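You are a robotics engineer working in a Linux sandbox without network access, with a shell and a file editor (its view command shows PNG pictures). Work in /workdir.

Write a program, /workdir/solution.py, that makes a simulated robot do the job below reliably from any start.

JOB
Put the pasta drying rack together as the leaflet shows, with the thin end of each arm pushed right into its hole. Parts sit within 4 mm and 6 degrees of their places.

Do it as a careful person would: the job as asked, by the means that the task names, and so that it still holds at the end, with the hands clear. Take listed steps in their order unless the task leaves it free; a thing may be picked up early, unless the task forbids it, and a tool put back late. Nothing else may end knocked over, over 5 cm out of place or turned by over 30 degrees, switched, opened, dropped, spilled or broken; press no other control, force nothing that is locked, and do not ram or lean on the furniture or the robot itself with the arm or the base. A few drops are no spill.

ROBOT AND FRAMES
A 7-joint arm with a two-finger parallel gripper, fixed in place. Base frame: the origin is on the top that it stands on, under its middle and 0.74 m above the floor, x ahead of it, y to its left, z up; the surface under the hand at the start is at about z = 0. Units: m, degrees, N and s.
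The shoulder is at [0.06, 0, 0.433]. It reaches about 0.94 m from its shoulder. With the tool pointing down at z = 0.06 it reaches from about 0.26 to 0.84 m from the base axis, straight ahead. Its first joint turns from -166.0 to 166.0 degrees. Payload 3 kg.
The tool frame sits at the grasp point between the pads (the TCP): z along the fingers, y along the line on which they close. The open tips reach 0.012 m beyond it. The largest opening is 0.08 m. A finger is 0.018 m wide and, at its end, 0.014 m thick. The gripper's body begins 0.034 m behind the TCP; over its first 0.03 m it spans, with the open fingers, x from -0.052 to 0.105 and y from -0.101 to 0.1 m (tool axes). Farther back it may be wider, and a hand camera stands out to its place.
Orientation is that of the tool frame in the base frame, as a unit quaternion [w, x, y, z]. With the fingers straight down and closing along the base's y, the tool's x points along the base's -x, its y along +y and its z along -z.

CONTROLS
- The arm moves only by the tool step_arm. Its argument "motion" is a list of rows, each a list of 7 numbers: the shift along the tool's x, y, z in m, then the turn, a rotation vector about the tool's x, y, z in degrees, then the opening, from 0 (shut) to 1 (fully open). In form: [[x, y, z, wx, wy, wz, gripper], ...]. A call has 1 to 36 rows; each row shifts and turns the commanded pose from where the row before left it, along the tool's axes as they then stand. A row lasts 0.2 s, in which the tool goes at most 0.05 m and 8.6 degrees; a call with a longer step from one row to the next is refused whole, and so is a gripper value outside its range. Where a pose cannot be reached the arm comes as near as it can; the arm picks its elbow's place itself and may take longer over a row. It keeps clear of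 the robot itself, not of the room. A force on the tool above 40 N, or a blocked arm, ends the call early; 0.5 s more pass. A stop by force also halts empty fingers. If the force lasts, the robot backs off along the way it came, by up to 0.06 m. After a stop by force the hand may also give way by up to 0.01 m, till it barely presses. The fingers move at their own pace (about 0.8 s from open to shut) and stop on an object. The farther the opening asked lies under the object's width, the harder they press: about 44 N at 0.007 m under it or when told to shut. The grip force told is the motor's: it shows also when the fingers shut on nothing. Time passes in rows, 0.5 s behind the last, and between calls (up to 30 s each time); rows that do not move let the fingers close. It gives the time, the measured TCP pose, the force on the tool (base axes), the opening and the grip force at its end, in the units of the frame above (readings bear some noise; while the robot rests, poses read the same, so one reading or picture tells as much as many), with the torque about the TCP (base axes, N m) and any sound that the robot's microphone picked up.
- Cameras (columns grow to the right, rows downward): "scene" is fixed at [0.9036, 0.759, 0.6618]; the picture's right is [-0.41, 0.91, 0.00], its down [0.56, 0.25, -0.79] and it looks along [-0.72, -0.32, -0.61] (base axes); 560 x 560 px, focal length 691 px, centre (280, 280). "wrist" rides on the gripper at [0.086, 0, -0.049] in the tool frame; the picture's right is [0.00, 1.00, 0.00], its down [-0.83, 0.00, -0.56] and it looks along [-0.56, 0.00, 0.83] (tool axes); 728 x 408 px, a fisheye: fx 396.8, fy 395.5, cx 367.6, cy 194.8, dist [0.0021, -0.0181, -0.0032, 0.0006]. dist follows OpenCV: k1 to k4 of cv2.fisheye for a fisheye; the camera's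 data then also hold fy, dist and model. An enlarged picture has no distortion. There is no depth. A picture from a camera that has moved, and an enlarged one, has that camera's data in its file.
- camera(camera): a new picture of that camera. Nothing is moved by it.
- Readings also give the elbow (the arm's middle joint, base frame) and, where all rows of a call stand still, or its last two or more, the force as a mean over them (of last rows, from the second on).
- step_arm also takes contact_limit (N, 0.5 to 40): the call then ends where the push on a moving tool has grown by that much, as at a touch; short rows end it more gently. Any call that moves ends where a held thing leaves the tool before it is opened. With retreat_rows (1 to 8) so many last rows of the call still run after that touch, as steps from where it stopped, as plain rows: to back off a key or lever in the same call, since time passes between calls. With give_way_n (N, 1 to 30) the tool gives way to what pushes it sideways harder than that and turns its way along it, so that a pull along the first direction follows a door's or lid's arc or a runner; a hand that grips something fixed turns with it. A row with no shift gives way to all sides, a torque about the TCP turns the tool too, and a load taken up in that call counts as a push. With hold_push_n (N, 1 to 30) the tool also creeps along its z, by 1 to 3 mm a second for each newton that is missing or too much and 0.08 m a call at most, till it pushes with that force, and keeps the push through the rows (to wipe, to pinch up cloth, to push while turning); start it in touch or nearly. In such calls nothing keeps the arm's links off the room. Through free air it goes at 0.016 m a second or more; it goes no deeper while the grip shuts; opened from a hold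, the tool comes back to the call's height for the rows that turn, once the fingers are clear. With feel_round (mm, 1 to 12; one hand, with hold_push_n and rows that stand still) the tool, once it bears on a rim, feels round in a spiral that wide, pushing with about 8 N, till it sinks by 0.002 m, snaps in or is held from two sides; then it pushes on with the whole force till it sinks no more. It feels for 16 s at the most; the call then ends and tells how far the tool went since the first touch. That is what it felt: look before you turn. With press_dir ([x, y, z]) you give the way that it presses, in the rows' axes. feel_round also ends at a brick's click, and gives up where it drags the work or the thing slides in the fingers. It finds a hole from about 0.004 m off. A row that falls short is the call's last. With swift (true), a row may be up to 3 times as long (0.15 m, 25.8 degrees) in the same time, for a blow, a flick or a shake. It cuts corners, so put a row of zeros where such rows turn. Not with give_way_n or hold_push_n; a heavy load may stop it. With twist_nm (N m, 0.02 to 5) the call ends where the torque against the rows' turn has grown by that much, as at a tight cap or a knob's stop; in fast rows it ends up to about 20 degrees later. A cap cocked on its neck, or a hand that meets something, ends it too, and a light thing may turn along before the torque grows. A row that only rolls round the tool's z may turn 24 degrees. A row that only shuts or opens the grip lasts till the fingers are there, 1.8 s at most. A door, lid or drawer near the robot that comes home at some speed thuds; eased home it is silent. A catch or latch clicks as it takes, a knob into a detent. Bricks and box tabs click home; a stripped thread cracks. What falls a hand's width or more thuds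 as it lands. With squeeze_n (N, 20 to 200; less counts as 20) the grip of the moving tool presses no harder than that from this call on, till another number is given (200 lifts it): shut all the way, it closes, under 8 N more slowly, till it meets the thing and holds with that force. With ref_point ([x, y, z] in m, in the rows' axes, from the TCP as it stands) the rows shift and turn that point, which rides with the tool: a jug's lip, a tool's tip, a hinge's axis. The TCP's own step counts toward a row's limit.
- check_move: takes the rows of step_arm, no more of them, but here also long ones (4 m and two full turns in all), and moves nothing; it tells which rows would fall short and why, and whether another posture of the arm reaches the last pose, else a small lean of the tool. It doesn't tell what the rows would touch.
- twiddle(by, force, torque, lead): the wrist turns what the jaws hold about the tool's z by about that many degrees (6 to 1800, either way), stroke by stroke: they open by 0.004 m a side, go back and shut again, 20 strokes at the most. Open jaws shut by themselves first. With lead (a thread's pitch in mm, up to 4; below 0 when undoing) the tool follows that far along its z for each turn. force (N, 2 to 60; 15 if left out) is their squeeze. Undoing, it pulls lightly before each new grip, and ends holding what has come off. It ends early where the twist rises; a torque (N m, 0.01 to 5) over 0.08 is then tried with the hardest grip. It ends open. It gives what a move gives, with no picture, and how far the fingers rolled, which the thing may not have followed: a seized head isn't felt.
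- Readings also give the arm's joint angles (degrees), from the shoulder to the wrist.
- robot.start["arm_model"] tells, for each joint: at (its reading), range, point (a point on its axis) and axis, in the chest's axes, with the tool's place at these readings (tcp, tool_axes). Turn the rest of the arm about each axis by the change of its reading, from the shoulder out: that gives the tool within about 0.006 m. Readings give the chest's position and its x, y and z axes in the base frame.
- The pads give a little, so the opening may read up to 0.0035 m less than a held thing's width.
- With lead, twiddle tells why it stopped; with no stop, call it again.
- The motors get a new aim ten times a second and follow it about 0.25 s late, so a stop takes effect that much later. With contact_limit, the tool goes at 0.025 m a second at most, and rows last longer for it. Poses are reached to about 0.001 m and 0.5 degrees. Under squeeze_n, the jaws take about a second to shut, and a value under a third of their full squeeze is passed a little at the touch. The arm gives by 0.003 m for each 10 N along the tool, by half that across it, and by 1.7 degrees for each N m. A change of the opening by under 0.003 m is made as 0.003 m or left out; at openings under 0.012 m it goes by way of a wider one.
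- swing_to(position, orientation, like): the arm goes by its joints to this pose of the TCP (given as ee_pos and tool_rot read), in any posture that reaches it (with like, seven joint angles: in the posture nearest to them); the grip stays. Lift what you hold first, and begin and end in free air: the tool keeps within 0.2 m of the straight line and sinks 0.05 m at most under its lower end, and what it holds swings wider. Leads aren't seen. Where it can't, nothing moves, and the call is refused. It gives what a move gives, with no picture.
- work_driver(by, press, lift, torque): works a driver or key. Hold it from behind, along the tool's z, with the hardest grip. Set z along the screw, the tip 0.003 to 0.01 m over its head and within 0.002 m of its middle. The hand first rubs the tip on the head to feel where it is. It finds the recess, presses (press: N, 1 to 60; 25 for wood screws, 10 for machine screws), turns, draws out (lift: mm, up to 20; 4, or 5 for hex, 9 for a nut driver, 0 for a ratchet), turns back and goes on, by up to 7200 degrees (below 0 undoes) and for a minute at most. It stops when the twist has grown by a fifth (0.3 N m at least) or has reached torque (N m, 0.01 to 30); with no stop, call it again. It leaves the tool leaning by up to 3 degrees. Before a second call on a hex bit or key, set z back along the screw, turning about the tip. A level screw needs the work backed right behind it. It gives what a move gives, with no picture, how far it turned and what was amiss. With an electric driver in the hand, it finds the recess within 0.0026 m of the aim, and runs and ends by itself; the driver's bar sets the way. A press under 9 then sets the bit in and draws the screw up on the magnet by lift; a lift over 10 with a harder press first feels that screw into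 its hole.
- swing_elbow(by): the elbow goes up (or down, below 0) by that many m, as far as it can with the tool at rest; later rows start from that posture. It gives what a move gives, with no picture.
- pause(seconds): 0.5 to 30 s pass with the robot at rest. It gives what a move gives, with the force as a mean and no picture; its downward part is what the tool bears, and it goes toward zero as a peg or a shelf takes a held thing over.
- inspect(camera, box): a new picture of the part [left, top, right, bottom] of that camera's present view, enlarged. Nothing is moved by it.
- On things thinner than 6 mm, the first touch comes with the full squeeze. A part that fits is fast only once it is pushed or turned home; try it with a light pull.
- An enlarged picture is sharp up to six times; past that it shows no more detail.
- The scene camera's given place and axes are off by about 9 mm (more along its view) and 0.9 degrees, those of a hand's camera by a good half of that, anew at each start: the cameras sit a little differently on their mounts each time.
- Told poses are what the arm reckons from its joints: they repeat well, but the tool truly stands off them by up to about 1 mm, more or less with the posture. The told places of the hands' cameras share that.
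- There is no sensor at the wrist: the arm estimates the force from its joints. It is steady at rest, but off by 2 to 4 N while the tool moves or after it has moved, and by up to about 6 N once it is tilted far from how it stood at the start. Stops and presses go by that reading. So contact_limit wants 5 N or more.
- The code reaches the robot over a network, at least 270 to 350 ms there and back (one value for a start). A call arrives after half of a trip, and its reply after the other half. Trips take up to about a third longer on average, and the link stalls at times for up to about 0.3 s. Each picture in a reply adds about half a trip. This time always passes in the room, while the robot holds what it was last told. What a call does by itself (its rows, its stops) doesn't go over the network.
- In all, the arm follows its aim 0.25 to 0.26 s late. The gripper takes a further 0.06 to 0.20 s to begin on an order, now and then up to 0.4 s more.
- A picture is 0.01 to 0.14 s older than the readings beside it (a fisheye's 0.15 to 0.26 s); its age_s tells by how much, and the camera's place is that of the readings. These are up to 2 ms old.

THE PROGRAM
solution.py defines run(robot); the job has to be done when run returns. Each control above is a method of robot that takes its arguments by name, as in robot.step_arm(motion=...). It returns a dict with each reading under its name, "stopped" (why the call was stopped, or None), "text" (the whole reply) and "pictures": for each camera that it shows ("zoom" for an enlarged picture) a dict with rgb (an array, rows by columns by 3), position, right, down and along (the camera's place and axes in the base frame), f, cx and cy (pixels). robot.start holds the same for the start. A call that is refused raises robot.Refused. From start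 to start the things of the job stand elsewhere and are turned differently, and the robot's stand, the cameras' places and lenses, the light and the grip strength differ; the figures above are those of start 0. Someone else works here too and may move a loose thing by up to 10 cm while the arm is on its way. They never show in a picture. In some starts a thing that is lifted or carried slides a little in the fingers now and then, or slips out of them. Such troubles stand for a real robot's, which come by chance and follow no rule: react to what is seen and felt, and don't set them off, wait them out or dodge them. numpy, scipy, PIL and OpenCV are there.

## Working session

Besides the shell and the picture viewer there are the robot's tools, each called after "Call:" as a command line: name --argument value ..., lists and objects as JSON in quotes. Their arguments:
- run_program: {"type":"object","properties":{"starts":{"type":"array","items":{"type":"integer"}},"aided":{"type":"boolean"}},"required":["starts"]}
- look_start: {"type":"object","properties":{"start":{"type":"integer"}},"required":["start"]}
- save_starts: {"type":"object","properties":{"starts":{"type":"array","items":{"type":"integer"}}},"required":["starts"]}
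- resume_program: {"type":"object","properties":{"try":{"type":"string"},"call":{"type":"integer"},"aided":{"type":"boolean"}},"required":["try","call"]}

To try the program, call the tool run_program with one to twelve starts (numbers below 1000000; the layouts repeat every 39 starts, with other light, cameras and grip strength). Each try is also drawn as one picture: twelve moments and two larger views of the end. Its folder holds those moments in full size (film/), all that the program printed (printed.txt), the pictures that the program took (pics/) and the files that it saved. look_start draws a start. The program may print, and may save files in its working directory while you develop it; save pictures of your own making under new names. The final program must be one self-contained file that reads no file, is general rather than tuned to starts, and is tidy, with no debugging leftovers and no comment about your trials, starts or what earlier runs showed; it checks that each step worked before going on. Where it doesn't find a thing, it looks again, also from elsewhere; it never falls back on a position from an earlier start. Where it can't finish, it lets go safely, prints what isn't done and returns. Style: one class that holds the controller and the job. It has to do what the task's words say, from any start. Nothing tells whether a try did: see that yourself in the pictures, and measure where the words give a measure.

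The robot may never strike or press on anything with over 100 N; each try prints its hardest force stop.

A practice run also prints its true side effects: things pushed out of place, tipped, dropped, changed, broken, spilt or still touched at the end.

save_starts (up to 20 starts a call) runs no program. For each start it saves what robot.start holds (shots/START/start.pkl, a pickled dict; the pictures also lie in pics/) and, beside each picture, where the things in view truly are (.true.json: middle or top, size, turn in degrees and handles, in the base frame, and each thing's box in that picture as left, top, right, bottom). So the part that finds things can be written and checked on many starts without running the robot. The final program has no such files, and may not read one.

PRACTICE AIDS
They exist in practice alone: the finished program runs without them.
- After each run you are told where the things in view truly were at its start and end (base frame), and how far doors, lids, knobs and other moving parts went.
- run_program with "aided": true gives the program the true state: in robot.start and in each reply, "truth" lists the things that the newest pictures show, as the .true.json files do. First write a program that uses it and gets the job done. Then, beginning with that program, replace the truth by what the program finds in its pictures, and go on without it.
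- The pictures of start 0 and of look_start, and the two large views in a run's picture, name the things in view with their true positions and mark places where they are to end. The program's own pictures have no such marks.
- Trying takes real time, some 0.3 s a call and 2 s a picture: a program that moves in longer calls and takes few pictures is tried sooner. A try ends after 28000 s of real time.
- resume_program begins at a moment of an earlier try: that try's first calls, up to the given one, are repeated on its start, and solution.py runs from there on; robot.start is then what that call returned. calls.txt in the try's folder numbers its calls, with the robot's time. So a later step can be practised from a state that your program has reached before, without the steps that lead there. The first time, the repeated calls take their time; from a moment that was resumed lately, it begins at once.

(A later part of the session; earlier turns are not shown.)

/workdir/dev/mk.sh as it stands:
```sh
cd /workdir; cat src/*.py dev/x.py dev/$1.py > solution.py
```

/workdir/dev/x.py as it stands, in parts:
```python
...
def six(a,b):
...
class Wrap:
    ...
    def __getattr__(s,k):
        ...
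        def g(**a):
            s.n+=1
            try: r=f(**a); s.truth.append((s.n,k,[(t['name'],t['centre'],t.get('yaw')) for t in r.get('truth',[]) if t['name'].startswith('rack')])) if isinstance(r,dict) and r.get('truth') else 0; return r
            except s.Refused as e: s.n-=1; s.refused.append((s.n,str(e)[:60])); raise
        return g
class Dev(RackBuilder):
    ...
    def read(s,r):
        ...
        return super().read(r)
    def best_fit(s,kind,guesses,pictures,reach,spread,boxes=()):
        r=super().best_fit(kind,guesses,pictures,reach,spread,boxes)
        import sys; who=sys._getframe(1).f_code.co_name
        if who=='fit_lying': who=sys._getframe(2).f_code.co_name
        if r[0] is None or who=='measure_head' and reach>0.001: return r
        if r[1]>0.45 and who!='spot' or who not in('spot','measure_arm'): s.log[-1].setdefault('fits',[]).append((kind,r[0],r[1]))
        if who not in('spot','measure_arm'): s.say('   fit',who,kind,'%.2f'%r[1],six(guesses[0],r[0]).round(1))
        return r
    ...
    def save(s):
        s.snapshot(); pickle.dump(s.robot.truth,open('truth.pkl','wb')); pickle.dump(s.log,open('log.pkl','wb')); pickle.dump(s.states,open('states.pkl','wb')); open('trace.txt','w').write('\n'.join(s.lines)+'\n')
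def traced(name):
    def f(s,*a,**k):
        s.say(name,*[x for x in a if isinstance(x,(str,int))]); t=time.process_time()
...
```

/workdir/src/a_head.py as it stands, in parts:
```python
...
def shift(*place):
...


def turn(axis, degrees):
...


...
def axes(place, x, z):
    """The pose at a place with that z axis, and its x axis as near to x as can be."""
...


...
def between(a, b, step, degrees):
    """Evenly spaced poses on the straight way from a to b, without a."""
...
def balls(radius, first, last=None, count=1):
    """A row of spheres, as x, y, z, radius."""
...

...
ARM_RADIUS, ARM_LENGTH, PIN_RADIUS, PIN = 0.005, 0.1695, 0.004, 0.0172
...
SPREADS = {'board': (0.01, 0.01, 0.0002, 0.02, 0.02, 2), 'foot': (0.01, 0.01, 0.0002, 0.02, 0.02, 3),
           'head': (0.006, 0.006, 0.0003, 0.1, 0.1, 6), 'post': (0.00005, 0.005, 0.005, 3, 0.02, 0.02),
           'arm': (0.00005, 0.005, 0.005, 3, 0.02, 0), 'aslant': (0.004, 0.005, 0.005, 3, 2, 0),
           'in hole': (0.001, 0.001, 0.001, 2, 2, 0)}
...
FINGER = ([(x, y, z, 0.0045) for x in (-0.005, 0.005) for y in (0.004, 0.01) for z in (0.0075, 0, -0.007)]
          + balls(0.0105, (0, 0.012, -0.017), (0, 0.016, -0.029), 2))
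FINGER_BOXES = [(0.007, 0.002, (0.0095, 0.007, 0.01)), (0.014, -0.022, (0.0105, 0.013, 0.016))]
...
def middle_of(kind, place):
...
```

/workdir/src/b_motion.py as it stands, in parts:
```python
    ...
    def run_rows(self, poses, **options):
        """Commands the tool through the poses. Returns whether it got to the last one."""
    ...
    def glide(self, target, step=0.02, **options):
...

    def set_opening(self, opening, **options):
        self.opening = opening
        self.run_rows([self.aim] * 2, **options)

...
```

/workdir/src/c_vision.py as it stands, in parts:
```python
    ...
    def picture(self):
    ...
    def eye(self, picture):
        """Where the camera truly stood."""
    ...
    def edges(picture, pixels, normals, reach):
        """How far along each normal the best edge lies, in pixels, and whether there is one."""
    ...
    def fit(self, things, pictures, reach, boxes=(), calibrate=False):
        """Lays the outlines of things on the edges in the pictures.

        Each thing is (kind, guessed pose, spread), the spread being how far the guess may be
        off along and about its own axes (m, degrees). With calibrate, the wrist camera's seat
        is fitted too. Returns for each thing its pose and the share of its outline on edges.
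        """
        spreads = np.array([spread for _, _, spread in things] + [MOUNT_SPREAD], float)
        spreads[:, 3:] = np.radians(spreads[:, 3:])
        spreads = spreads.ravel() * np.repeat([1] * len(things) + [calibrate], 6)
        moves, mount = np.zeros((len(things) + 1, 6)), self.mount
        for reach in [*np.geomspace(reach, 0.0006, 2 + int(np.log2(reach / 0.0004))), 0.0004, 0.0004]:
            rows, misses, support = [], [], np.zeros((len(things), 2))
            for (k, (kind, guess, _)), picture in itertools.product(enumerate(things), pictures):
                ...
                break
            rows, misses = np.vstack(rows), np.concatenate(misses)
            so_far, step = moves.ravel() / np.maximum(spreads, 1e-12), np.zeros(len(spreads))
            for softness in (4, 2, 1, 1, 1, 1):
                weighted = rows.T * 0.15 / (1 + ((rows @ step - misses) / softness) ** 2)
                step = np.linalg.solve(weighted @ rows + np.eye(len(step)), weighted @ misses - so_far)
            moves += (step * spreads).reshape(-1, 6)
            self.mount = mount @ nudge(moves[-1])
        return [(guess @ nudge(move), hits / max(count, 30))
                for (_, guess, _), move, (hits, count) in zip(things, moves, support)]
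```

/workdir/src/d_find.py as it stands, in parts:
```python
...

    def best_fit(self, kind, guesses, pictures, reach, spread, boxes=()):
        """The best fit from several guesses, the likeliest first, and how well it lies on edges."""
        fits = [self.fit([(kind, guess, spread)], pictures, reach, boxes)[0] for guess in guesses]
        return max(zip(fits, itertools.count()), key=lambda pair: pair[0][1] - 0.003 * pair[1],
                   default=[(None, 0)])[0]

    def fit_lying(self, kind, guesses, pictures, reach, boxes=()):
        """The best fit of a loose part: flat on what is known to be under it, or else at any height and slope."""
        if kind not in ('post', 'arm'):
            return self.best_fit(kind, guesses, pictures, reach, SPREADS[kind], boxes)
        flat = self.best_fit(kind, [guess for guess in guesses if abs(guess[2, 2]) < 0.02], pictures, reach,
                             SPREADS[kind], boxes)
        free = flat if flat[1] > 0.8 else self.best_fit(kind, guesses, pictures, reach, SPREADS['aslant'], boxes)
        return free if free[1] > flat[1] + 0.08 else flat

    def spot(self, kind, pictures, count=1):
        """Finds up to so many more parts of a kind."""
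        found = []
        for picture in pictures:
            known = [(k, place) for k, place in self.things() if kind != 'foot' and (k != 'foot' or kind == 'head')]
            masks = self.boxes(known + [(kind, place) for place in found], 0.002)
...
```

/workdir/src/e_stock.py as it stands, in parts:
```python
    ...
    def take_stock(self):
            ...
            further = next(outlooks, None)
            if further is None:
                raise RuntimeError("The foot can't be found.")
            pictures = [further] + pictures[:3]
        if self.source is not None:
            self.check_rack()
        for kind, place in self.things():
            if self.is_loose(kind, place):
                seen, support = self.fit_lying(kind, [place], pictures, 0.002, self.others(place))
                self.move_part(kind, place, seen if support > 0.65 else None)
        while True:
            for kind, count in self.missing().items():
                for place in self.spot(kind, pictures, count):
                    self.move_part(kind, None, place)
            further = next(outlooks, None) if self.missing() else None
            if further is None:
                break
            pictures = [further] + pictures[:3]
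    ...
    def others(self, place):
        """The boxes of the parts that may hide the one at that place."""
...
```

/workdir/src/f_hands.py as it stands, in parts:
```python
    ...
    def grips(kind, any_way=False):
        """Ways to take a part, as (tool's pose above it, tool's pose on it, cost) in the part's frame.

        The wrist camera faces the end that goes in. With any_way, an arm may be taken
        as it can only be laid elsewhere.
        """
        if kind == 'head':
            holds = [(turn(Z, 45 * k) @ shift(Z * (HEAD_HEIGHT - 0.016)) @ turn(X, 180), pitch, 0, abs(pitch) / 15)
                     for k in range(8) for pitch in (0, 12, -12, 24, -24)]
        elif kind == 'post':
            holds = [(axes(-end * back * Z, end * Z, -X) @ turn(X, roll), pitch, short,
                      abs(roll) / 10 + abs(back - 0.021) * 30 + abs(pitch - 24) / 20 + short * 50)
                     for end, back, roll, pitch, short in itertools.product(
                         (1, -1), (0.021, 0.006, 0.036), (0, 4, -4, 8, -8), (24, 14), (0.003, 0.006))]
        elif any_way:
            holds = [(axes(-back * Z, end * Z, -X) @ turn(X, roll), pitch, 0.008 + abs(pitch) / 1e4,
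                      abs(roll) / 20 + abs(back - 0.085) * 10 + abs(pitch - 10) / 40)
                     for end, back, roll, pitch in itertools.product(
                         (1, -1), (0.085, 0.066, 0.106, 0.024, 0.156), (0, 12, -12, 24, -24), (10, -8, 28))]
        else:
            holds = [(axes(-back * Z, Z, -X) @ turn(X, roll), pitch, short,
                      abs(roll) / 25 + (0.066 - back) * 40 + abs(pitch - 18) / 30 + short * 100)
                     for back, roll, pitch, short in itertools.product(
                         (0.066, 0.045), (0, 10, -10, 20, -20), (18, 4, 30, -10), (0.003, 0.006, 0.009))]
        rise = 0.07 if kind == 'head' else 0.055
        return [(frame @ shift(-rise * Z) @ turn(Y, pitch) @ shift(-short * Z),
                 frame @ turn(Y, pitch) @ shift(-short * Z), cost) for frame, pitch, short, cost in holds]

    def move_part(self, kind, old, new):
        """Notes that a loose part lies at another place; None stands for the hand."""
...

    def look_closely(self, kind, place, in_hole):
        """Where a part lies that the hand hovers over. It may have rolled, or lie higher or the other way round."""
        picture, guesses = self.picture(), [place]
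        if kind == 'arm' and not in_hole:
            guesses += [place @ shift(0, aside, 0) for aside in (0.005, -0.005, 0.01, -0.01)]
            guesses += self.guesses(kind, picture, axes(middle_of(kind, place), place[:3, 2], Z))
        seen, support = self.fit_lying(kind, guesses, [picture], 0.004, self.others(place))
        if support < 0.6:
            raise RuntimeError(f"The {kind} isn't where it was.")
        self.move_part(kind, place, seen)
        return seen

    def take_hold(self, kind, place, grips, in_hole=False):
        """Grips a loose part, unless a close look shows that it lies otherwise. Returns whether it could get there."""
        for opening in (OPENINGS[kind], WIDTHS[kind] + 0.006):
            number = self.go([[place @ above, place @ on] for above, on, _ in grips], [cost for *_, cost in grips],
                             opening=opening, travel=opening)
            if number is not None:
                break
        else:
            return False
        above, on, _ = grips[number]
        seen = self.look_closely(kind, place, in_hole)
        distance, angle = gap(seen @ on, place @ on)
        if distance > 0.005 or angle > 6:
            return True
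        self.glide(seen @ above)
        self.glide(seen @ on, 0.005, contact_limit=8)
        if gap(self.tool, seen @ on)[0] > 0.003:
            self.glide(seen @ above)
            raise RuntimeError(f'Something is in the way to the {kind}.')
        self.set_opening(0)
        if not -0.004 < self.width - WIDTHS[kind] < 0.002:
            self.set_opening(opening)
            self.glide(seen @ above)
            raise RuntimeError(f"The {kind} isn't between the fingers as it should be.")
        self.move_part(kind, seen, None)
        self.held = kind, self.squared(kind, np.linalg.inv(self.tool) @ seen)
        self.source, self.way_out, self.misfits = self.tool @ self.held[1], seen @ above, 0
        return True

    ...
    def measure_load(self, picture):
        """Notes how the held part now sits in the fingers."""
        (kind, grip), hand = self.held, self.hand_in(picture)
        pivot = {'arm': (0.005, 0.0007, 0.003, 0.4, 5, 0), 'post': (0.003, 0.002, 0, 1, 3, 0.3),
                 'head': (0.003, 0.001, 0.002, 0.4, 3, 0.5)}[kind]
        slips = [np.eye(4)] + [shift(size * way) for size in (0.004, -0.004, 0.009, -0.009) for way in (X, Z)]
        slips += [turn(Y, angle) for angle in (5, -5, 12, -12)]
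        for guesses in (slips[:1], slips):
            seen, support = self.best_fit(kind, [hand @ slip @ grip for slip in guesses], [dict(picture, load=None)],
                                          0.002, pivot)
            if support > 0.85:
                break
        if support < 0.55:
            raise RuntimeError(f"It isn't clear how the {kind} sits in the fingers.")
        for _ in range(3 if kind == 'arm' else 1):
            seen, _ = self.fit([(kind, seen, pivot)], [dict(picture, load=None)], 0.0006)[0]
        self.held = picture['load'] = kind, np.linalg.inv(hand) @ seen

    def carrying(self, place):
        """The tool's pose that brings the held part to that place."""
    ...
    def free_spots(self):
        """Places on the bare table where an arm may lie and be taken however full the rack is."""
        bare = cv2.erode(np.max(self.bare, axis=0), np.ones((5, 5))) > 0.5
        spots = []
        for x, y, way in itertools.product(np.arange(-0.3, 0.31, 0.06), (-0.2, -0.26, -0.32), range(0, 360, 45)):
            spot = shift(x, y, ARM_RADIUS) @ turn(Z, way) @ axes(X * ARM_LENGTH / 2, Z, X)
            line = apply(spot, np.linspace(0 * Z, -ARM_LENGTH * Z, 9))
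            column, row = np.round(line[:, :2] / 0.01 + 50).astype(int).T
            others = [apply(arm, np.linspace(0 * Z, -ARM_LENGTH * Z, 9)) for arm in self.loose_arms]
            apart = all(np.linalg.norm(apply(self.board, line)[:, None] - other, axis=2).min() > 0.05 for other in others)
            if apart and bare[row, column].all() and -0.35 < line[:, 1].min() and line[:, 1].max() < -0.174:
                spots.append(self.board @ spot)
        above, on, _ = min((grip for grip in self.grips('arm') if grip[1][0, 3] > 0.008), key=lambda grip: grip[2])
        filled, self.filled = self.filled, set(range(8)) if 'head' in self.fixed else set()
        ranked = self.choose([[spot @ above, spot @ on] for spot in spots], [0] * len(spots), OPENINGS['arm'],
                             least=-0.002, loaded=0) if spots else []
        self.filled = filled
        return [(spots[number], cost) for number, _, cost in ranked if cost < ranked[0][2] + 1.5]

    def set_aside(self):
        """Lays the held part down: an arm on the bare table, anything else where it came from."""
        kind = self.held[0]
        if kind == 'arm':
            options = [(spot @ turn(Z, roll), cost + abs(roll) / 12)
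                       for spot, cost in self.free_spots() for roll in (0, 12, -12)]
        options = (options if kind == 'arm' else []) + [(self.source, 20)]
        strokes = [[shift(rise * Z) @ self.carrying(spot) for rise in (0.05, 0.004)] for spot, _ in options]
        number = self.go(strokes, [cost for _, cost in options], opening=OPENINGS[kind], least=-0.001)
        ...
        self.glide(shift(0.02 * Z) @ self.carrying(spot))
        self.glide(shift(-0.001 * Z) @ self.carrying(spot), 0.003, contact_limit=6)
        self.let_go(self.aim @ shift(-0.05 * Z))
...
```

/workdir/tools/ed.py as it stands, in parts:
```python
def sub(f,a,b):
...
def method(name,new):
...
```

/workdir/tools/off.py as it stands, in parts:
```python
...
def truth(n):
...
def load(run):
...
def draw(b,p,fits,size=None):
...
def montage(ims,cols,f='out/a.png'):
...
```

View /workdir/out/a.png

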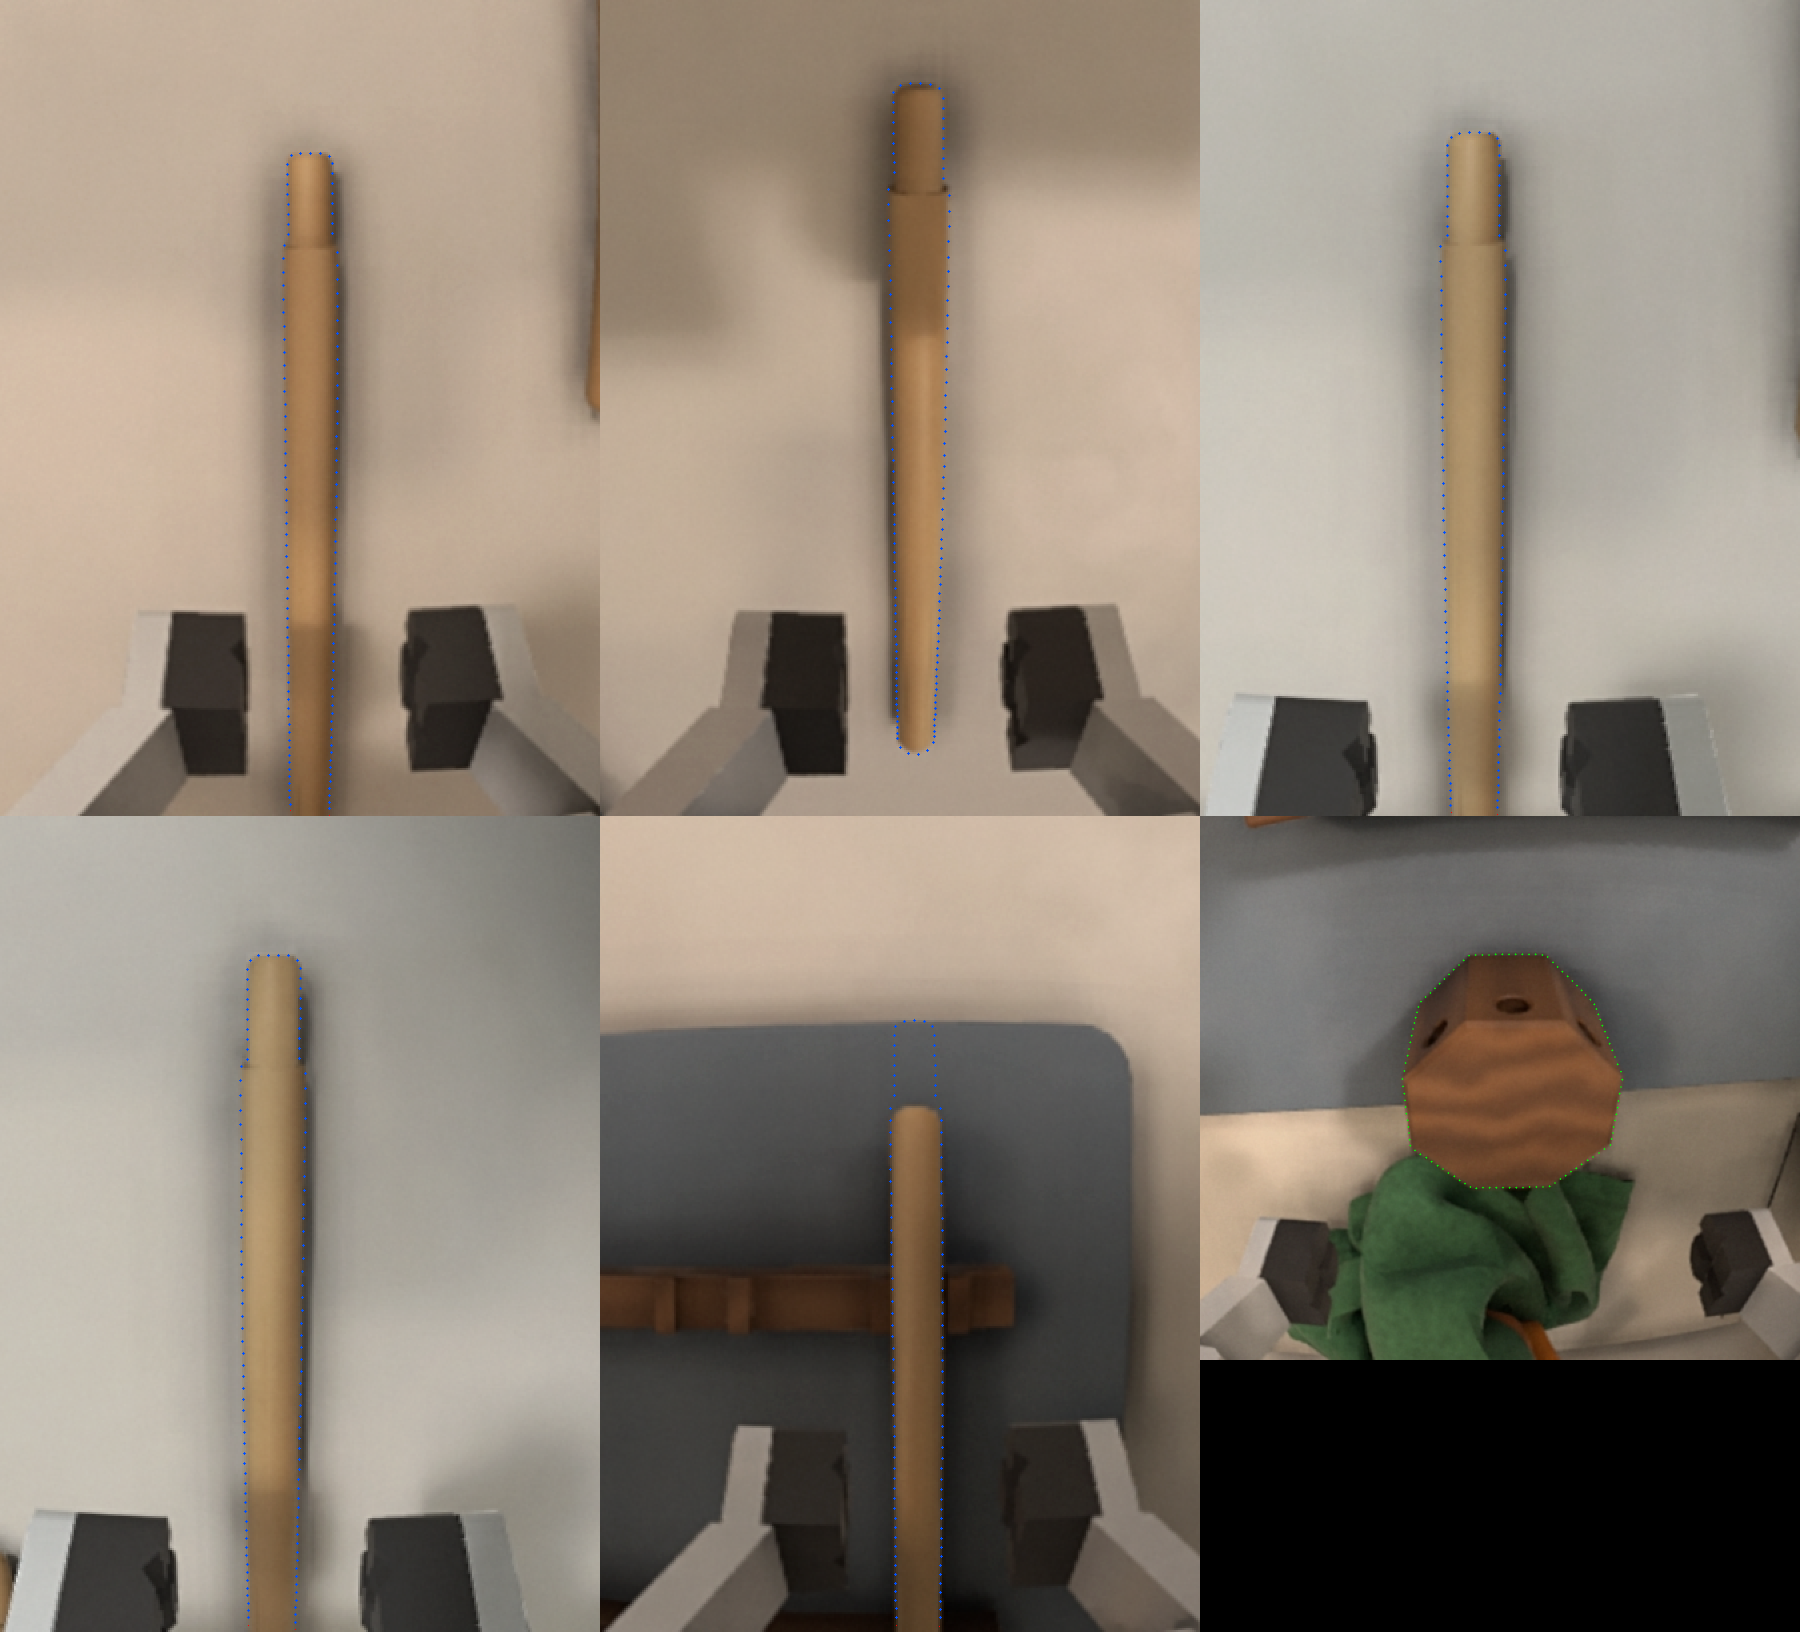

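```bash
cd /workdir; cat > tools/tru.py <<'EOF'
import pickle,sys,glob,numpy as np
for d in sorted(sum([glob.glob('/workdir/runs/%s*'%a) for a in sys.argv[1:]],[])):
    T=pickle.load(open(d+'/truth.pkl','rb')); seen={}; out=[]
    for n,k,things in T:
        for name,c,yaw in things:
            c=np.array(c); old=seen.setdefault(name,[])
            if c[2]>0.07: continue
            if not any(np.linalg.norm(c-o)<0.008 for o in old):
                if n>12: out.append('%d:%s%s'%(n,name[5:],np.round(c,3).tolist()))
                old.append(c)
    print(d.split('/')[-1],*out)
EOF
python3 tools/tru.py 022; sed -n '14,30p;170,215p' runs/022_start42/trace.txt | grep -v "arm [0-7] out" | cut -c1-180; sed -n 30,36p runs/022_start42/calls.txt
```

```text
022_start25
022_start39 60:arm[0.47, 0.367, 0.055] 62:arm[0.47, 0.367, 0.025] 63:arm[0.471, 0.368, 0.005] 100:arm[0.303, 0.276, 0.056] 102:arm[0.303, 0.277, 0.026] 103:arm[0.303, 0.277, 0.006]
022_start42 34:head[0.685, 0.286, 0.036] 80:arm[0.538, -0.113, 0.055] 82:arm[0.539, -0.114, 0.025] 83:arm[0.539, -0.114, 0.005] 111:arm[0.42, -0.049, 0.06] 113:arm[0.422, -0.05, 0.027] 114:arm[0.421, -0.05, 0.009] 299:arm[0.441, -0.05, 0.056] 301:arm[0.45, -0.05, 0.026] 302:arm[0.449, -0.051, 0.005] 387:arm[0.449, -0.053, 0.057]
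022_start49 91:arm[0.491, -0.175, 0.055] 93:arm[0.491, -0.175, 0.025] 94:arm[0.491, -0.174, 0.005] 178:arm[0.387, -0.008, 0.059]
022_start51 62:arm[0.425, 0.314, 0.056] 64:arm[0.425, 0.314, 0.026] 65:arm[0.424, 0.314, 0.006] 77:arm[0.301, 0.263, 0.056] 79:arm[0.301, 0.263, 0.027] 80:arm[0.301, 0.263, 0.007]
022_start73 56:arm[0.609, -0.016, 0.055] 58:arm[0.609, -0.016, 0.025] 59:arm[0.609, -0.016, 0.005]
[29 60s p9]    fit measure_post post 0.96 [-0.2  0.7  0.3  0.   0.1 -0.2]
[29 60s p9] take_hold head
[32 65s p10]    fit look_closely head 0.92 [-0.9  0.3  0.  -0.   0.  -0.6]
[34 69s p10]    stop stopped in row 11: the force on the tool changed by as much as was ask z 71.1 F [0.5, -1.1, 3.2] w 0.0798 
[35 71s p10] SETBACK Something is in the way to the head.
[35 71s p10] take_stock
[45 87s p14] check_rack
[47 90s p15]    fit measure_head head 0.14 [-0.   0.   0.1  0.  -0.  -0.1]
[47 90s p15]    fit measure_post post 0.98 [-1.1  0.1  0.1 -0.1  0.1 -0.3]
[47 90s p15]    fit take_stock head 0.10 [ 0.4  0.   0.   0.   0.  -1.9]
[47 90s p15]    fit take_stock arm 0.64 [-0.  -0.1 -1.1 -0.1  0.   0. ]
[47 90s p15]    fit take_stock arm 0.65 [-0.6 -0.1 -0.8 -0.1  0.   0. ]
[47 90s p15]    fit take_stock arm 0.59 [ 0.  -0.1  0.5 -0.2 -0.   0. ]
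[47 90s p15]    fit take_stock arm 0.62 [ 2.6 -0.3 -0.4 -0.1  0.2  0. ]
[47 90s p15]    fit take_stock arm 0.71 [-0.   0.2 -0.2 -0.2  0.   0. ]
[47 90s p15]    fit take_stock arm 0.76 [-2.2  0.5 -0.7 -0.2 -0.2 -0. ]
[47 90s p15]    fit take_stock arm 0.71 [-0.   0.1 -0.6 -0.2  0.   0. ]
[219 465s p50]    entered True
[219 465s p50] push_home 3
[223 473s p51]    fit measure_head head 2.09 [-0.   0.   0.   0.   0.1 -0. ]
[223 473s p51]    plan [-0.18 -0.26]>1 [-0.28 -0.06]>7 [-0.06 -0.32]>5*
[223 473s p51] take_hold arm
[223 473s p51]    held False 0.0219 None [-0.06 -0.32 -0.  ]
[223 473s p51] take_hold arm
[227 483s p52]    fit look_closely arm 0.82 [-0.  -0.9 -0.6 -0.1  0.   0. ]
[229 488s p52]    stop stopped in row 12: the force on the tool changed by as much as was ask z 14.5 F [1.1, -0.9, 1.6] w 0.0219 
[230 490s p52]    held True 0.009 [62.  0. 30.  0. 72.  0.] [-0.18 -0.26  0.01]
[231 492s p52] mount_arm
[234 527s p52] enter 1 -10
[235 527s p53]    fit measure_load arm 0.98 [ 0.1  0.5  0.2 -0.2  1.2 -0. ]
[235 527s p53]    fit measure_head head 1.23 [-0.  0. -0.  0.  0.  0.]
[238 535s p54]    fit measure_head head 1.87 [ 0.  0.  0.  0. -0. -0.]
[238 535s p54]    entered True
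[238 535s p54] push_home 1
[242 543s p55]    fit measure_head head 2.14 [-0.  0.  0.  0.  0. -0.]
[242 543s p55]    plan [-0.28 -0.06]>7 [-0.06 -0.32]>5*
[242 543s p55] take_hold arm
[242 543s p55]    held False 0.0219 None [-0.06 -0.32 -0.  ]
[242 543s p55] take_hold arm
[246 553s p56]    fit look_closely arm 0.80 [-0.   0.9  3.4 -0.1 -0.  -0. ]
[246 553s p56]    fit look_closely arm 0.82 [   0.2    0.6 -166.1  179.9   -0.     0.7]
[251 563s p56] SETBACK The arm isn't between the fingers as it should be.
[251 563s p56] take_stock
[263 585s p59] check_rack
[265 589s p60]    fit measure_head head 1.34 [ 0. -0. -0. -0.  0. -0.]
[265 589s p60]    fit take_stock arm 0.46 [ 0.   1.3  0.8 -0.3 -0.  -0. ]
[265 589s p60]    fit take_stock arm 0.47 [-0.2  1.7 -0.9 -0.3 -0.3 -0. ]
[265 589s p60]    fit take_stock arm 0.64 [ 0.  -0.8 -1.   0.1 -0.  -0. ]
[265 589s p60]    fit take_stock arm 0.83 [ 2.9 -1.  -1.7  0.  -0.3 -0. ]
[265 589s p60]    stock ['foot', 'post', 'head'] 2 fixed {'head', 'post'} {0, 1, 2, 3, 4, 6} mount [-5.1  1.6 -7.9 -0.2  0.1  0.9]
[265 589s p60]    plan [-0.06 -0.32]>7 [-0.28 -0.06]>5
[265 589s p60] take_hold arm
[270 605s p61]    fit look_closely arm 0.81 [-0.  -1.  -2.2 -0.1  0.  -0. ]
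[273 611s p61]    held True 0.009 [62.  0. 30.  0. 72.  0.] [-0.06 -0.32  0.01]
[274 613s p61] mount_arm
30 62.4 s step_arm
31 64.8 s swing_to
32 65.0 s camera
33 66.4 s step_arm
34 69.4 s step_arm
35 71.0 s step_arm
36 72.2 s step_arm
```

```bash
cd /workdir; sed -n 15,24p runs/022_start25/calls.txt | cut -c1-400; grep -h "stock \[" runs/022*/trace.txt | grep "fixed set" | cut -c1-140; for n in 25 73 39 49 42 51; do echo "== $n"; grep -h "measure_load post\|mount_post foot\|entered False\|stop " runs/022_start$n/trace.txt | cut -c1-60,120-175 | tr '\n' ';' | cut -c1-1100; echo; grep -h "arm [0-7] out" runs/022_start$n/trace.txt | tail -n 8 | awk '{printf "%s/%s ",$7,$9}'; echo; grep -h "fit measure_head" runs/022_start$n/trace.txt | awk '{printf "%s ",$7}'; echo; done
```

```text
15 33.4 s step_arm
16 35.7 s swing_to
17 36.0 s camera
18 40.4 s swing_to
19 42.4 s swing_to
20 42.7 s inspect
21 45.1 s step_arm
22 50.1 s step_arm
23 51.3 s step_arm
24 52.7 s step_arm
[8 14s p5]    stock ['foot', 'post', 'head'] 8 fixed set() set() mount [ 3.4  4.6 -0.5  0.7 -0.5 -0.3]
[8 13s p5]    stock ['foot', 'post', 'head'] 8 fixed set() set() mount [ 5.7 -3.3 -8.2 -0.1  0.1  0. ]
[8 15s p5]    stock ['foot', 'post', 'head'] 8 fixed set() set() mount [-3.5  1.6 -7.9 -0.2 -0.1  0.9]
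[8 14s p5]    stock ['foot', 'post', 'head'] 8 fixed set() set() mount [-3.7  0.2 -6.1 -0.1  0.1  0.2]
[8 14s p5]    stock ['foot', 'post', 'head'] 8 fixed set() set() mount [ 1.9 -1.7 14.9  0.1  0.3 -0.1]
[8 15s p5]    stock ['foot', 'post', 'head'] 8 fixed set() set() mount [ 8.7 -1.2  2.  -0.4 -0.3  0. ]
== 25
[17 36s p7]    fit measure_load post 0.92 [ 0.8  1.2  0.   0;[17 36s p7]    fit mount_post foot 0.91 [ 0.1 -0.1  0.1  0. ;[20 42s p8]    fit measure_load post 0.83 [ 0.5  0.2 -0.   0;[20 42s p8]    fit measure_load post 0.84 [0.6 0.2 3.9 0.  0;[22 50s p8]    stop stopped in row 21: the force on the toolw 0.0259 ;[41 86s p11]    stop stopped in row 21: the force on the toow 0.0578 ;[117 246s p27]    entered False;

0.0/0.99 0.0/0.98 0.0/0.95 0.0/0.98 0.0/0.99 0.0/0.96 0.0/0.94 0.0/0.91 
0.35 1.37 1.75 1.64 1.48 1.63 1.83 1.77 1.36 1.85 1.67 1.54 1.57 1.57 1.80 1.54 1.46 1.96 2.10 1.73 1.76 1.31 1.42 1.96 1.69 2.04 1.96 1.93 1.50 1.72 1.54 
== 73
[17 36s p7]    fit measure_load post 0.96 [-0.3  0.1 -0.   0;[17 36s p7]    fit mount_post foot 0.92 [-0.9 -0.   0.1  0. ;[20 42s p8]    fit measure_load post 0.98 [-0.6  0.1  0.  -0;[22 49s p8]    stop stopped in row 21: the force on the toolw 0.0257 ;[39 85s p11]    stop stopped in row 22: the force on the too w 0.058 ;[59 125s p14]    stop stopped in row 8: the force on the toow 0.0088 ;[172 377s p39]    stop stopped in row 12: the force on the t5] w 0.0218 ;

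0.0/0.98 0.0/0.95 1.4/0.98 0.0/0.97 0.0/0.98 0.0/0.95 0.0/0.94 0.0/0.94 
0.13 1.30 0.90 1.73 1.42 0.62 1.43 1.14 1.55 1.53 1.83 0.88 1.52 1.30 2.37 1.74 1.88 1.35 1.90 1.90 0.89 1.67 1.69 1.64 1.70 1.65 1.51 1.29 
== 39
[17 37s p7]    fit measure_load post 0.88 [ 0.3  1.5  0.   0;[17 37s p7]    fit mount_post foot 0.94 [ 0.7  0.6  0.   0. ;[20 45s p8]    fit measure_load post 0.98 [ 0.1  0.2  0.   0;[22 52s p8]    stop stopped in row 20: the force on the tool0.0257 ;[40 86s p11]    stop stopped in row 9: the force on the tool 0.0577 ;[46 99s p12]    stop stopped in row 23: the force on the too w 0.0577 ;[63 132s p15]    stop stopped in row 8: the force on the too 0.009 ;[103 216s p23]    stop stopped in row 8: the force on the to w 0.0086 ;[121 259s p26]    entered False;[161 354s p36]    entered False;[166 367s p38]    entered False;[219 495s p51]    stop stopped in row 12: the force on the tw 0.0218 ;

0.0/0.92 0.0/0.97 0.0/0.97 0.0/0.96 0.0/0.90 0.0/0.93 0.0/0.92 0.0/0.91 
0.10 1.61 1.49 1.89 1.86 1.89 0.97 1.30 1.39 1.38 1.23 1.78 1.67 1.44 1.46 1.83 1.40 1.82 1.45 1.98 1.94 2.04 1.86 1.61 1.15 1.80 1.73 1.75 1.03 0.71 1.31 1.41 1.59 1.36 
== 49
[18 39s p7]    fit measure_load post 0.94 [ 0.5  1.3 -0.  -0;[18 39s p7]    fit mount_post foot 0.92 [ 0.5 -1.   0.1 -0. ;[21 48s p8]    fit measure_load post 0.99 [ 0.4  0.2  0.  -0;[23 53s p8]    stop stopped in row 10: the force on the tool w 0.0258 ;[26 58s p8]    stop stopped in row 10: the force on the tool 0.0258 ;[29 64s p8]    stop stopped in row 10: the force on the toolw 0.0258 ;[32 72s p8]    stop stopped in row 21: the force on the tool 0.0258 ;[51 106s p11]    stop stopped in row 10: the force on the to w 0.058 ;[57 119s p12]    stop stopped in row 22: the force on the to w 0.058 ;[94 200s p19]    stop stopped in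 row 8: the force on the toow 0.009 ;

0.0/0.97 0.0/0.98 0.0/0.96 0.0/0.91 0.0/0.97 0.0/0.95 0.0/0.92 0.0/0.98 
0.11 1.47 1.59 1.44 1.52 1.53 1.78 1.63 1.15 1.95 1.87 1.37 1.51 1.60 1.40 1.64 1.82 1.18 1.76 1.52 1.53 1.01 1.41 1.32 1.69 1.54 1.19 
== 42
[17 37s p7]    fit measure_load post 0.88 [ 0.5  1.3  0.  -0;[17 37s p7]    fit mount_post foot 0.94 [-1.1 -0.3  0.1  0. ;[20 42s p8]    fit measure_load post 0.98 [ 0.3  0.2  0.  -0;[22 49s p8]    stop stopped in row 21: the force on the toolw 0.0258 ;[34 69s p10]    stop stopped in row 11: the force on the too 0.0798 ;[59 116s p17]    stop stopped in row 11: the force on the to w 0.058 ;[65 129s p18]    stop stopped in row 22: the force on the tow 0.058 ;[83 164s p21]    stop stopped in row 8: the force on the toow 0.0085 ;[107 219s p26]    stop stopped in row 12: the force on the t] w 0.0221 ;[114 231s p27]    stop stopped in row 8: the force on the to] w 0.009 ;[181 380s p41]    stop stopped in row 12: the force on the t] w 0.0221 ;[229 488s p52]    stop stopped in row 12: the force on the t w 0.0219 ;[324 721s p74]    stop stopped in row 12: the force on the t w 0.0221 ;[344 767s p79]    stop stopped in row 12: the force on the t] w 0.0223 ;[364 819s p84]    stop stopped in row 12: the force on the t] w 0.0223 ;[385 867s p89]    stop stopped in row 12: the force on the t] w 0.02

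0.0/0.93 0.0/0.96 0.0/0.94 0.0/0.97 0.0/0.92 0.0/0.96 0.0/0.93 0.0/0.89 
0.07 0.14 1.34 1.31 1.70 1.83 1.44 1.69 1.65 1.37 1.46 1.15 1.30 1.54 1.63 1.29 1.33 2.02 2.09 1.23 1.87 2.14 1.34 1.25 1.59 1.49 1.28 1.41 1.29 1.41 1.26 1.63 1.26 1.38 
== 51
[17 36s p7]    fit measure_load post 0.95 [-0.3  0.3  0.   0;[17 36s p7]    fit mount_post foot 0.94 [-0.2  0.4  0.1  0. ;[20 42s p8]    fit measure_load post 0.99 [-0.3  0.1  0.   0;[22 49s p8]    stop stopped in row 21: the force on the toolw 0.0257 ;[41 84s p11]    stop stopped in row 10: the force on the toow 0.058 ;[47 96s p12]    stop stopped in row 20: the force on the toow 0.058 ;[169 362s p36]    stop stopped in row 12: the force on the t6] w 0.022 ;[232 516s p50]    stop stopped in row 12: the force on the t2] w 0.022 ;[254 563s p55]    stop stopped in row 12: the force on the t7] w 0.0221 ;

0.0/0.91 0.0/0.97 0.0/0.98 0.0/0.96 0.0/0.91 0.0/0.92 0.0/0.95 0.0/0.95 
0.16 1.52 1.48 1.72 1.78 1.58 1.60 1.60 1.54 1.41 1.10 1.34 1.75 1.53 1.57 1.39 1.43 1.59 1.01 0.92 1.16 1.06 1.31 1.38 1.71 1.89 1.41 1.39 1.29 1.34 1.35 1.43 1.40 
```

```bash
cd /workdir; cat > /tmp/e4.py <<'EOF'
exec(open('/workdir/tools/ed.py').read())
method('fit_lying','''
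    def fit_lying(self, kind, guesses, pictures, reach, boxes=()):
        """The best fit of a loose part: flat on what is known to be under it, unless it clearly lies otherwise."""
        if kind not in ('post', 'arm'):
            return self.best_fit(kind, guesses, pictures, reach, SPREADS[kind], boxes)
        flat = self.best_fit(kind, [guess for guess in guesses if abs(guess[2, 2]) < 0.02], pictures, reach,
                             SPREADS[kind], boxes)
        free = flat if flat[1] > 0.75 else self.best_fit(kind, guesses, pictures, reach, SPREADS['aslant'], boxes)
        if free[1] < flat[1] + 0.08:
            return flat
        height, tilt = middle_of(kind, free[0])[2], abs(free[0][2, 2]) * ARM_LENGTH / 2
        differs = flat[0] is None or abs(height - middle_of(kind, flat[0])[2]) + tilt > 0.007
        return free if differs and height - tilt > 0.001 else flat
''')
method('best_fit','''
    def best_fit(self, kind, guesses, pictures, reach, spread, boxes=()):
        """Of the fits from several guesses, the likeliest first, the one that explains most, and its support."""
        fits = [self.fit([(kind, guess, spread)], pictures, reach, boxes)[0] for guess in guesses]
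        merits = [(support - 0.35 - 0.002 * rank) * count for rank, (_, support, count) in enumerate(fits)]
        return fits[np.argmax(merits)][:2] if fits else (None, 0)
''')
sub('src/c_vision.py',"hits / max(count, 30))","hits / max(count, 30), max(count, 30))")
sub('src/c_vision.py',"is fitted too. Returns for each thing its pose and the share of its outline on edges.","is fitted too. Returns for each thing its pose, its support (the share of its outline\n        that lies on edges) and how many points of that outline are in sight.")
sub('src/f_hands.py',"seen, _ = self.fit([(kind, seen, pivot)], [dict(picture, load=None)], 0.0006)[0]","seen = self.fit([(kind, seen, pivot)], [dict(picture, load=None)], 0.0006)[0][0]")
method('look_closely','''
    def look_closely(self, kind, place, in_hole):
        """Where a part lies that the hand hovers over. An arm may have rolled, or lie the other way round."""
        pictures, boxes, guesses = [self.picture()], self.others(place), [place]
        lying_arm = kind == 'arm' and not in_hole
        if lying_arm:
            guesses += [place @ shift(0, aside, 0) for aside in (0.005, -0.005, 0.01, -0.01)]
            guesses += self.guesses(kind, pictures[0], axes(middle_of(kind, place), place[:3, 2], Z))[::2]
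        seen, support = self.fit_lying(kind, guesses, pictures, 0.004, boxes)
        if lying_arm and support > 0.4:
            ways = seen, seen @ shift(-ARM_LENGTH * Z) @ turn(X, 180)
            guesses = [way @ shift(0.005 * k * Z) for k in sorted(range(-5, 6), key=abs) for way in ways]
            seen, support = self.fit_lying(kind, guesses, pictures, 0.003, boxes)
        if support < 0.5:
            raise RuntimeError(f"The {kind} isn't where it was.")
        self.move_part(kind, place, seen)
        return seen
''')
sub('src/e_stock.py','''pictures, 0.002, self.others(place))
                self.move_part(kind, place, seen if support > 0.65 else None)''','''pictures, 0.003, self.others(place))
                self.move_part(kind, place, seen if support > 0.5 else None)''')
sub('src/a_head.py',"""          + balls(0.0105, (0, 0.012""","""          + [(x, y, 0.011, 0.001) for x in (-0.008, 0.008) for y in (0.001, 0.013)]
          + balls(0.0105, (0, 0.012""")
sub('src/f_hands.py','''        if kind == 'head':
            holds = [(turn''','''        def shallow(pitch):
            """How far short of an arm's axis the tool stays so that the fingertips just clear what it lies on."""
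            return min(0.012 + (0.009 * np.sin(np.radians(abs(pitch))) - 0.0043) / np.cos(np.radians(pitch)), 0.0105)

        if kind == 'head':
            holds = [(turn''')
sub('src/f_hands.py',"pitch, 0.008 + abs(pitch) / 1e4,","pitch, shallow(pitch),")
sub('src/f_hands.py','''                     for back, roll, pitch, short in itertools.product(
                         (0.066, 0.045), (0, 10, -10, 20, -20), (18, 4, 30, -10), (0.003, 0.006, 0.009))]''','''                     for back, roll, pitch in itertools.product((0.066, 0.045), (0, 10, -10, 20, -20), (18, 4, 30, -10))
                     for short in (0.003, 0.006, shallow(pitch))]''')
sub('src/f_hands.py',"self.glide(seen @ on, 0.005, contact_limit=8)","self.touch(seen @ on)")
sub('src/f_hands.py',"self.glide(shift(-0.001 * Z) @ self.carrying(spot), 0.003, contact_limit=6)","self.touch(shift(-0.001 * Z) @ self.carrying(spot))")
sub('src/f_hands.py',"for rise in (0.05, 0.004)]","for rise in (0.05, 0.008)]")
sub('src/f_hands.py',"least=-0.002, loaded=0)","least=0.0015, loaded=0)")
sub('src/b_motion.py','''    def set_opening(''','''    def touch(self, target):
        """Goes to a pose, slowly for the last bit, and stops where it meets something."""
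        way = between(self.aim, target, 0.0016, 1.3)
        return self.run_rows(way[2:-6:3] + way[-6:] + [target], contact_limit=8)

    def set_opening(''')
sub('dev/x.py',"s.refused.append((s.n,str(e)[:60]))","s.refused.append((s.n,str(e)[:300]))")
sub('dev/x.py',"open('trace.txt','w').write('\\n'.join(s.lines)+'\\n')","open('trace.txt','w').write('\\n'.join(s.lines+['REFUSED %s %s'%r for r in s.robot.refused])+'\\n')")
EOF
python3 /tmp/e4.py; cat > tools/lc.py <<'EOF'
# replay close looks offline with disturbed priors
exec(open('tools/off.py').read())
rng=np.random.default_rng(0)
for run in sys.argv[1:]:
    L,at=load(run); out=[]; t=time.time(); n=0
    for i,p in enumerate(L):
        F=[f for f in p.get('fits',[]) if f[0]=='arm' and f[1][2,3]<0.05]
        if not F or p['load'] or 'dist' not in p or p['frame'][2,3]>0.2: continue
        b=at(p['call']); b.mount=p['mount']; b.picture=lambda: p
        arms=list(b.loose_arms); k=np.argmin([np.linalg.norm(middle_of('arm',a)-middle_of('arm',F[0][1])) for a in arms])
        base=arms[k].copy(); base[2,3]=max(base[2,3],0.005); res=[]; ref=None
        for d in (np.eye(4),shift(0,0.006,0.015),shift(0,-0.004,-0.016-ARM_LENGTH)@turn(X,180),shift(0,0.002,0.016-ARM_LENGTH)@turn(X,180)):
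            g=base@d; b.loose_arms=arms[:k]+[g]+arms[k+1:]; n+=1
            try:
                s=b.look_closely('arm',g,False); ref=s if ref is None else ref; e=six(base if s is ref else ref,s); res.append('%.0f%s'%(np.linalg.norm(e[:3]),'F'*int(abs(e[3])>90)))
            except RuntimeError: res.append('X')
        out.append('%d:z%.0f:'%(i+1,1e3*middle_of('arm',ref)[2])+'/'.join(res))
    print(run,*out,'%.1fs'%((time.time()-t)/n),flush=True)
EOF
(python3 tools/lc.py 022_start42 022_start73 > out/1.txt & python3 tools/lc.py 022_start51 022_start39 022_start49 > out/2.txt; wait); cat out/1.txt out/2.txt
```

```text
022_start42 20:z29:3/3/0/0 22:z29:0/0/0/0 26:z25:2/0/0/0 28:z29:1/0/0/0 32:z29:1/0/0/0 36:z29:1/0/0/0 40:z29:5/0/0/0 41:z5:1/0/0/0 46:z29:183F/0/0/0 47:z4:0/0/0/0 48:z31:2/0/0/0 52:z5:1/0/0/0 56:z29:166F/0/17/0 61:z4:0/0/0/0 65:z29:0/17/0/17 66:z29:18/0/0/13 67:z29:190F/0/0/189F 69:z4:197F/183F/0/184F 74:z4:195F/189F/0/189F 79:z5:1/147F/168F/154F 84:z5:1/25/167F/152F 89:z5:1/31/169F/150F 0.6s
022_start73 13:z29:1/0/0/0 15:z29:1/0/0/0 19:z29:0/0/0/0 23:z29:0/0/0/0 27:z29:0/0/0/0 31:z29:1/0/0/0 35:z29:1/0/0/0 39:z5:2/0/0/0 43:z29:1/0/0/0 0.6s
022_start51 14:z29:1/0/0/0 16:z29:1/0/0/0 18:z29:0/0/0/0 22:z29:0/0/0/0 28:z29:2/0/0/0 32:z29:1/0/0/0 36:z5:1/0/0/0 41:z29:0/0/0/0 45:z29:1/0/0/0 49:z5:0/0/0/19 50:z5:1/0/0/0 55:z4:0/0/0/0 0.6s
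022_start39 14:z29:3/3/0/0 16:z29:3/2/2/0 22:z29:1/0/0/0 24:z29:1/0/0/0 30:z29:1/0/0/0 34:z29:1/0/0/0 42:z29:2/0/0/0 46:z5:1/0/0/0 50:z5:0/0/0/0 51:z5:0/0/0/0 55:z29:1/0/0/0 0.6s
022_start49 14:z29:2/2/0/0 18:z29:2/0/0/0 20:z29:1/0/0/0 24:z29:1/0/0/0 28:z29:2/2/0/0 32:z29:1/0/0/0 36:z29:2/0/0/0 40:z29:2/0/0/0 44:z5:1/0/0/0 0.6s
```

```bash
cd /workdir; cat > /tmp/v.py <<'EOF'
exec(open('tools/off.py').read())
ims=[]
for run,i in (('022_start42',46),('022_start42',56),('022_start42',65),('022_start42',67),('022_start42',69),('022_start42',79),('022_start51',49)):
    L,at=load(run); p=L[i-1]; b=at(p['call']); b.mount=p['mount']; b.picture=lambda: p
    F=[f for f in p.get('fits',[]) if f[0]=='arm']
    arms=list(b.loose_arms); k=np.argmin([np.linalg.norm(middle_of('arm',a)-middle_of('arm',F[0][1])) for a in arms])
    base=arms[k].copy(); base[2,3]=max(base[2,3],0.005)
    s=b.look_closely('arm',base,False)
    print(i,'z %.1f'%(s[2,3]*1e3))
    for way in (s,s@shift(-ARM_LENGTH*Z)@turn(X,180)):
        print('   ',*['%.2f/%d'%b.fit([('arm',way@shift(0.005*k*Z),SPREADS['arm'])],[p],0.003,b.others(s))[0][1:] for k in range(-5,6)])
    ims.append(draw(b,p,[('arm',s)],816)[:,600:880])
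montage(ims,7)
EOF
python3 /tmp/v.py
```

```text
46 z 29.0
    0.00/30 0.00/30 0.00/30 0.90/35 0.93/39 0.90/41 0.00/30 0.00/30 0.21/30 0.55/30 0.55/30
    0.27/77 0.06/30 0.00/68 0.00/30 0.93/36 0.00/30 0.00/30 0.00/30 0.55/40 0.31/30 0.34/30
56 z 29.0
    0.97/34 0.97/37 0.97/39 0.97/42 0.97/45 0.95/51 0.81/60 0.70/68 0.63/76 0.60/81 0.58/86
    0.56/86 0.59/84 0.64/79 0.68/73 0.76/68 0.82/63 0.86/55 0.90/52 0.94/49 0.97/46 0.97/43
65 z 29.0
    0.55/84 0.62/76 0.70/63 0.76/57 0.86/51 0.94/45 0.94/45 0.94/44 0.91/48 0.94/40 0.69/30
    0.75/30 0.59/30 0.42/30 0.93/32 0.94/39 0.94/43 0.84/50 0.77/56 0.70/65 0.65/65 0.63/69
67 z 29.0
    0.80/69 0.81/69 0.82/70 0.86/71 0.92/73 0.92/73 0.92/73 0.83/67 0.80/64 0.78/61 0.73/61
    0.70/52 0.69/55 0.71/57 0.71/62 0.82/66 0.84/66 0.83/66 0.87/66 0.91/67 0.89/66 0.88/66
69 z 2.8
    0.55/123 0.58/118 0.62/114 0.66/110 0.73/104 0.73/105 0.72/103 0.68/92 0.68/88 0.67/84 0.66/81
    0.60/76 0.58/76 0.59/83 0.59/89 0.63/99 0.63/100 0.64/102 0.62/112 0.63/119 0.64/119 0.59/124
79 z 14.2
    0.72/150 0.72/150 0.70/150 0.72/144 0.72/138 0.72/133 0.72/127 0.72/127 0.69/114 0.69/109 0.69/107
    0.51/103 0.53/112 0.50/115 0.52/122 0.57/127 0.62/134 0.65/138 0.69/146 0.67/149 0.70/151 0.69/152
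49 z 5.0
    0.59/75 0.61/76 0.63/78 0.64/78 0.63/79 0.42/79 0.62/80 0.59/79 0.53/85 0.60/74 0.59/71
    0.56/61 0.58/64 0.50/86 0.54/77 0.39/79 0.57/80 0.60/79 0.63/78 0.61/78 0.56/78 0.47/78
```

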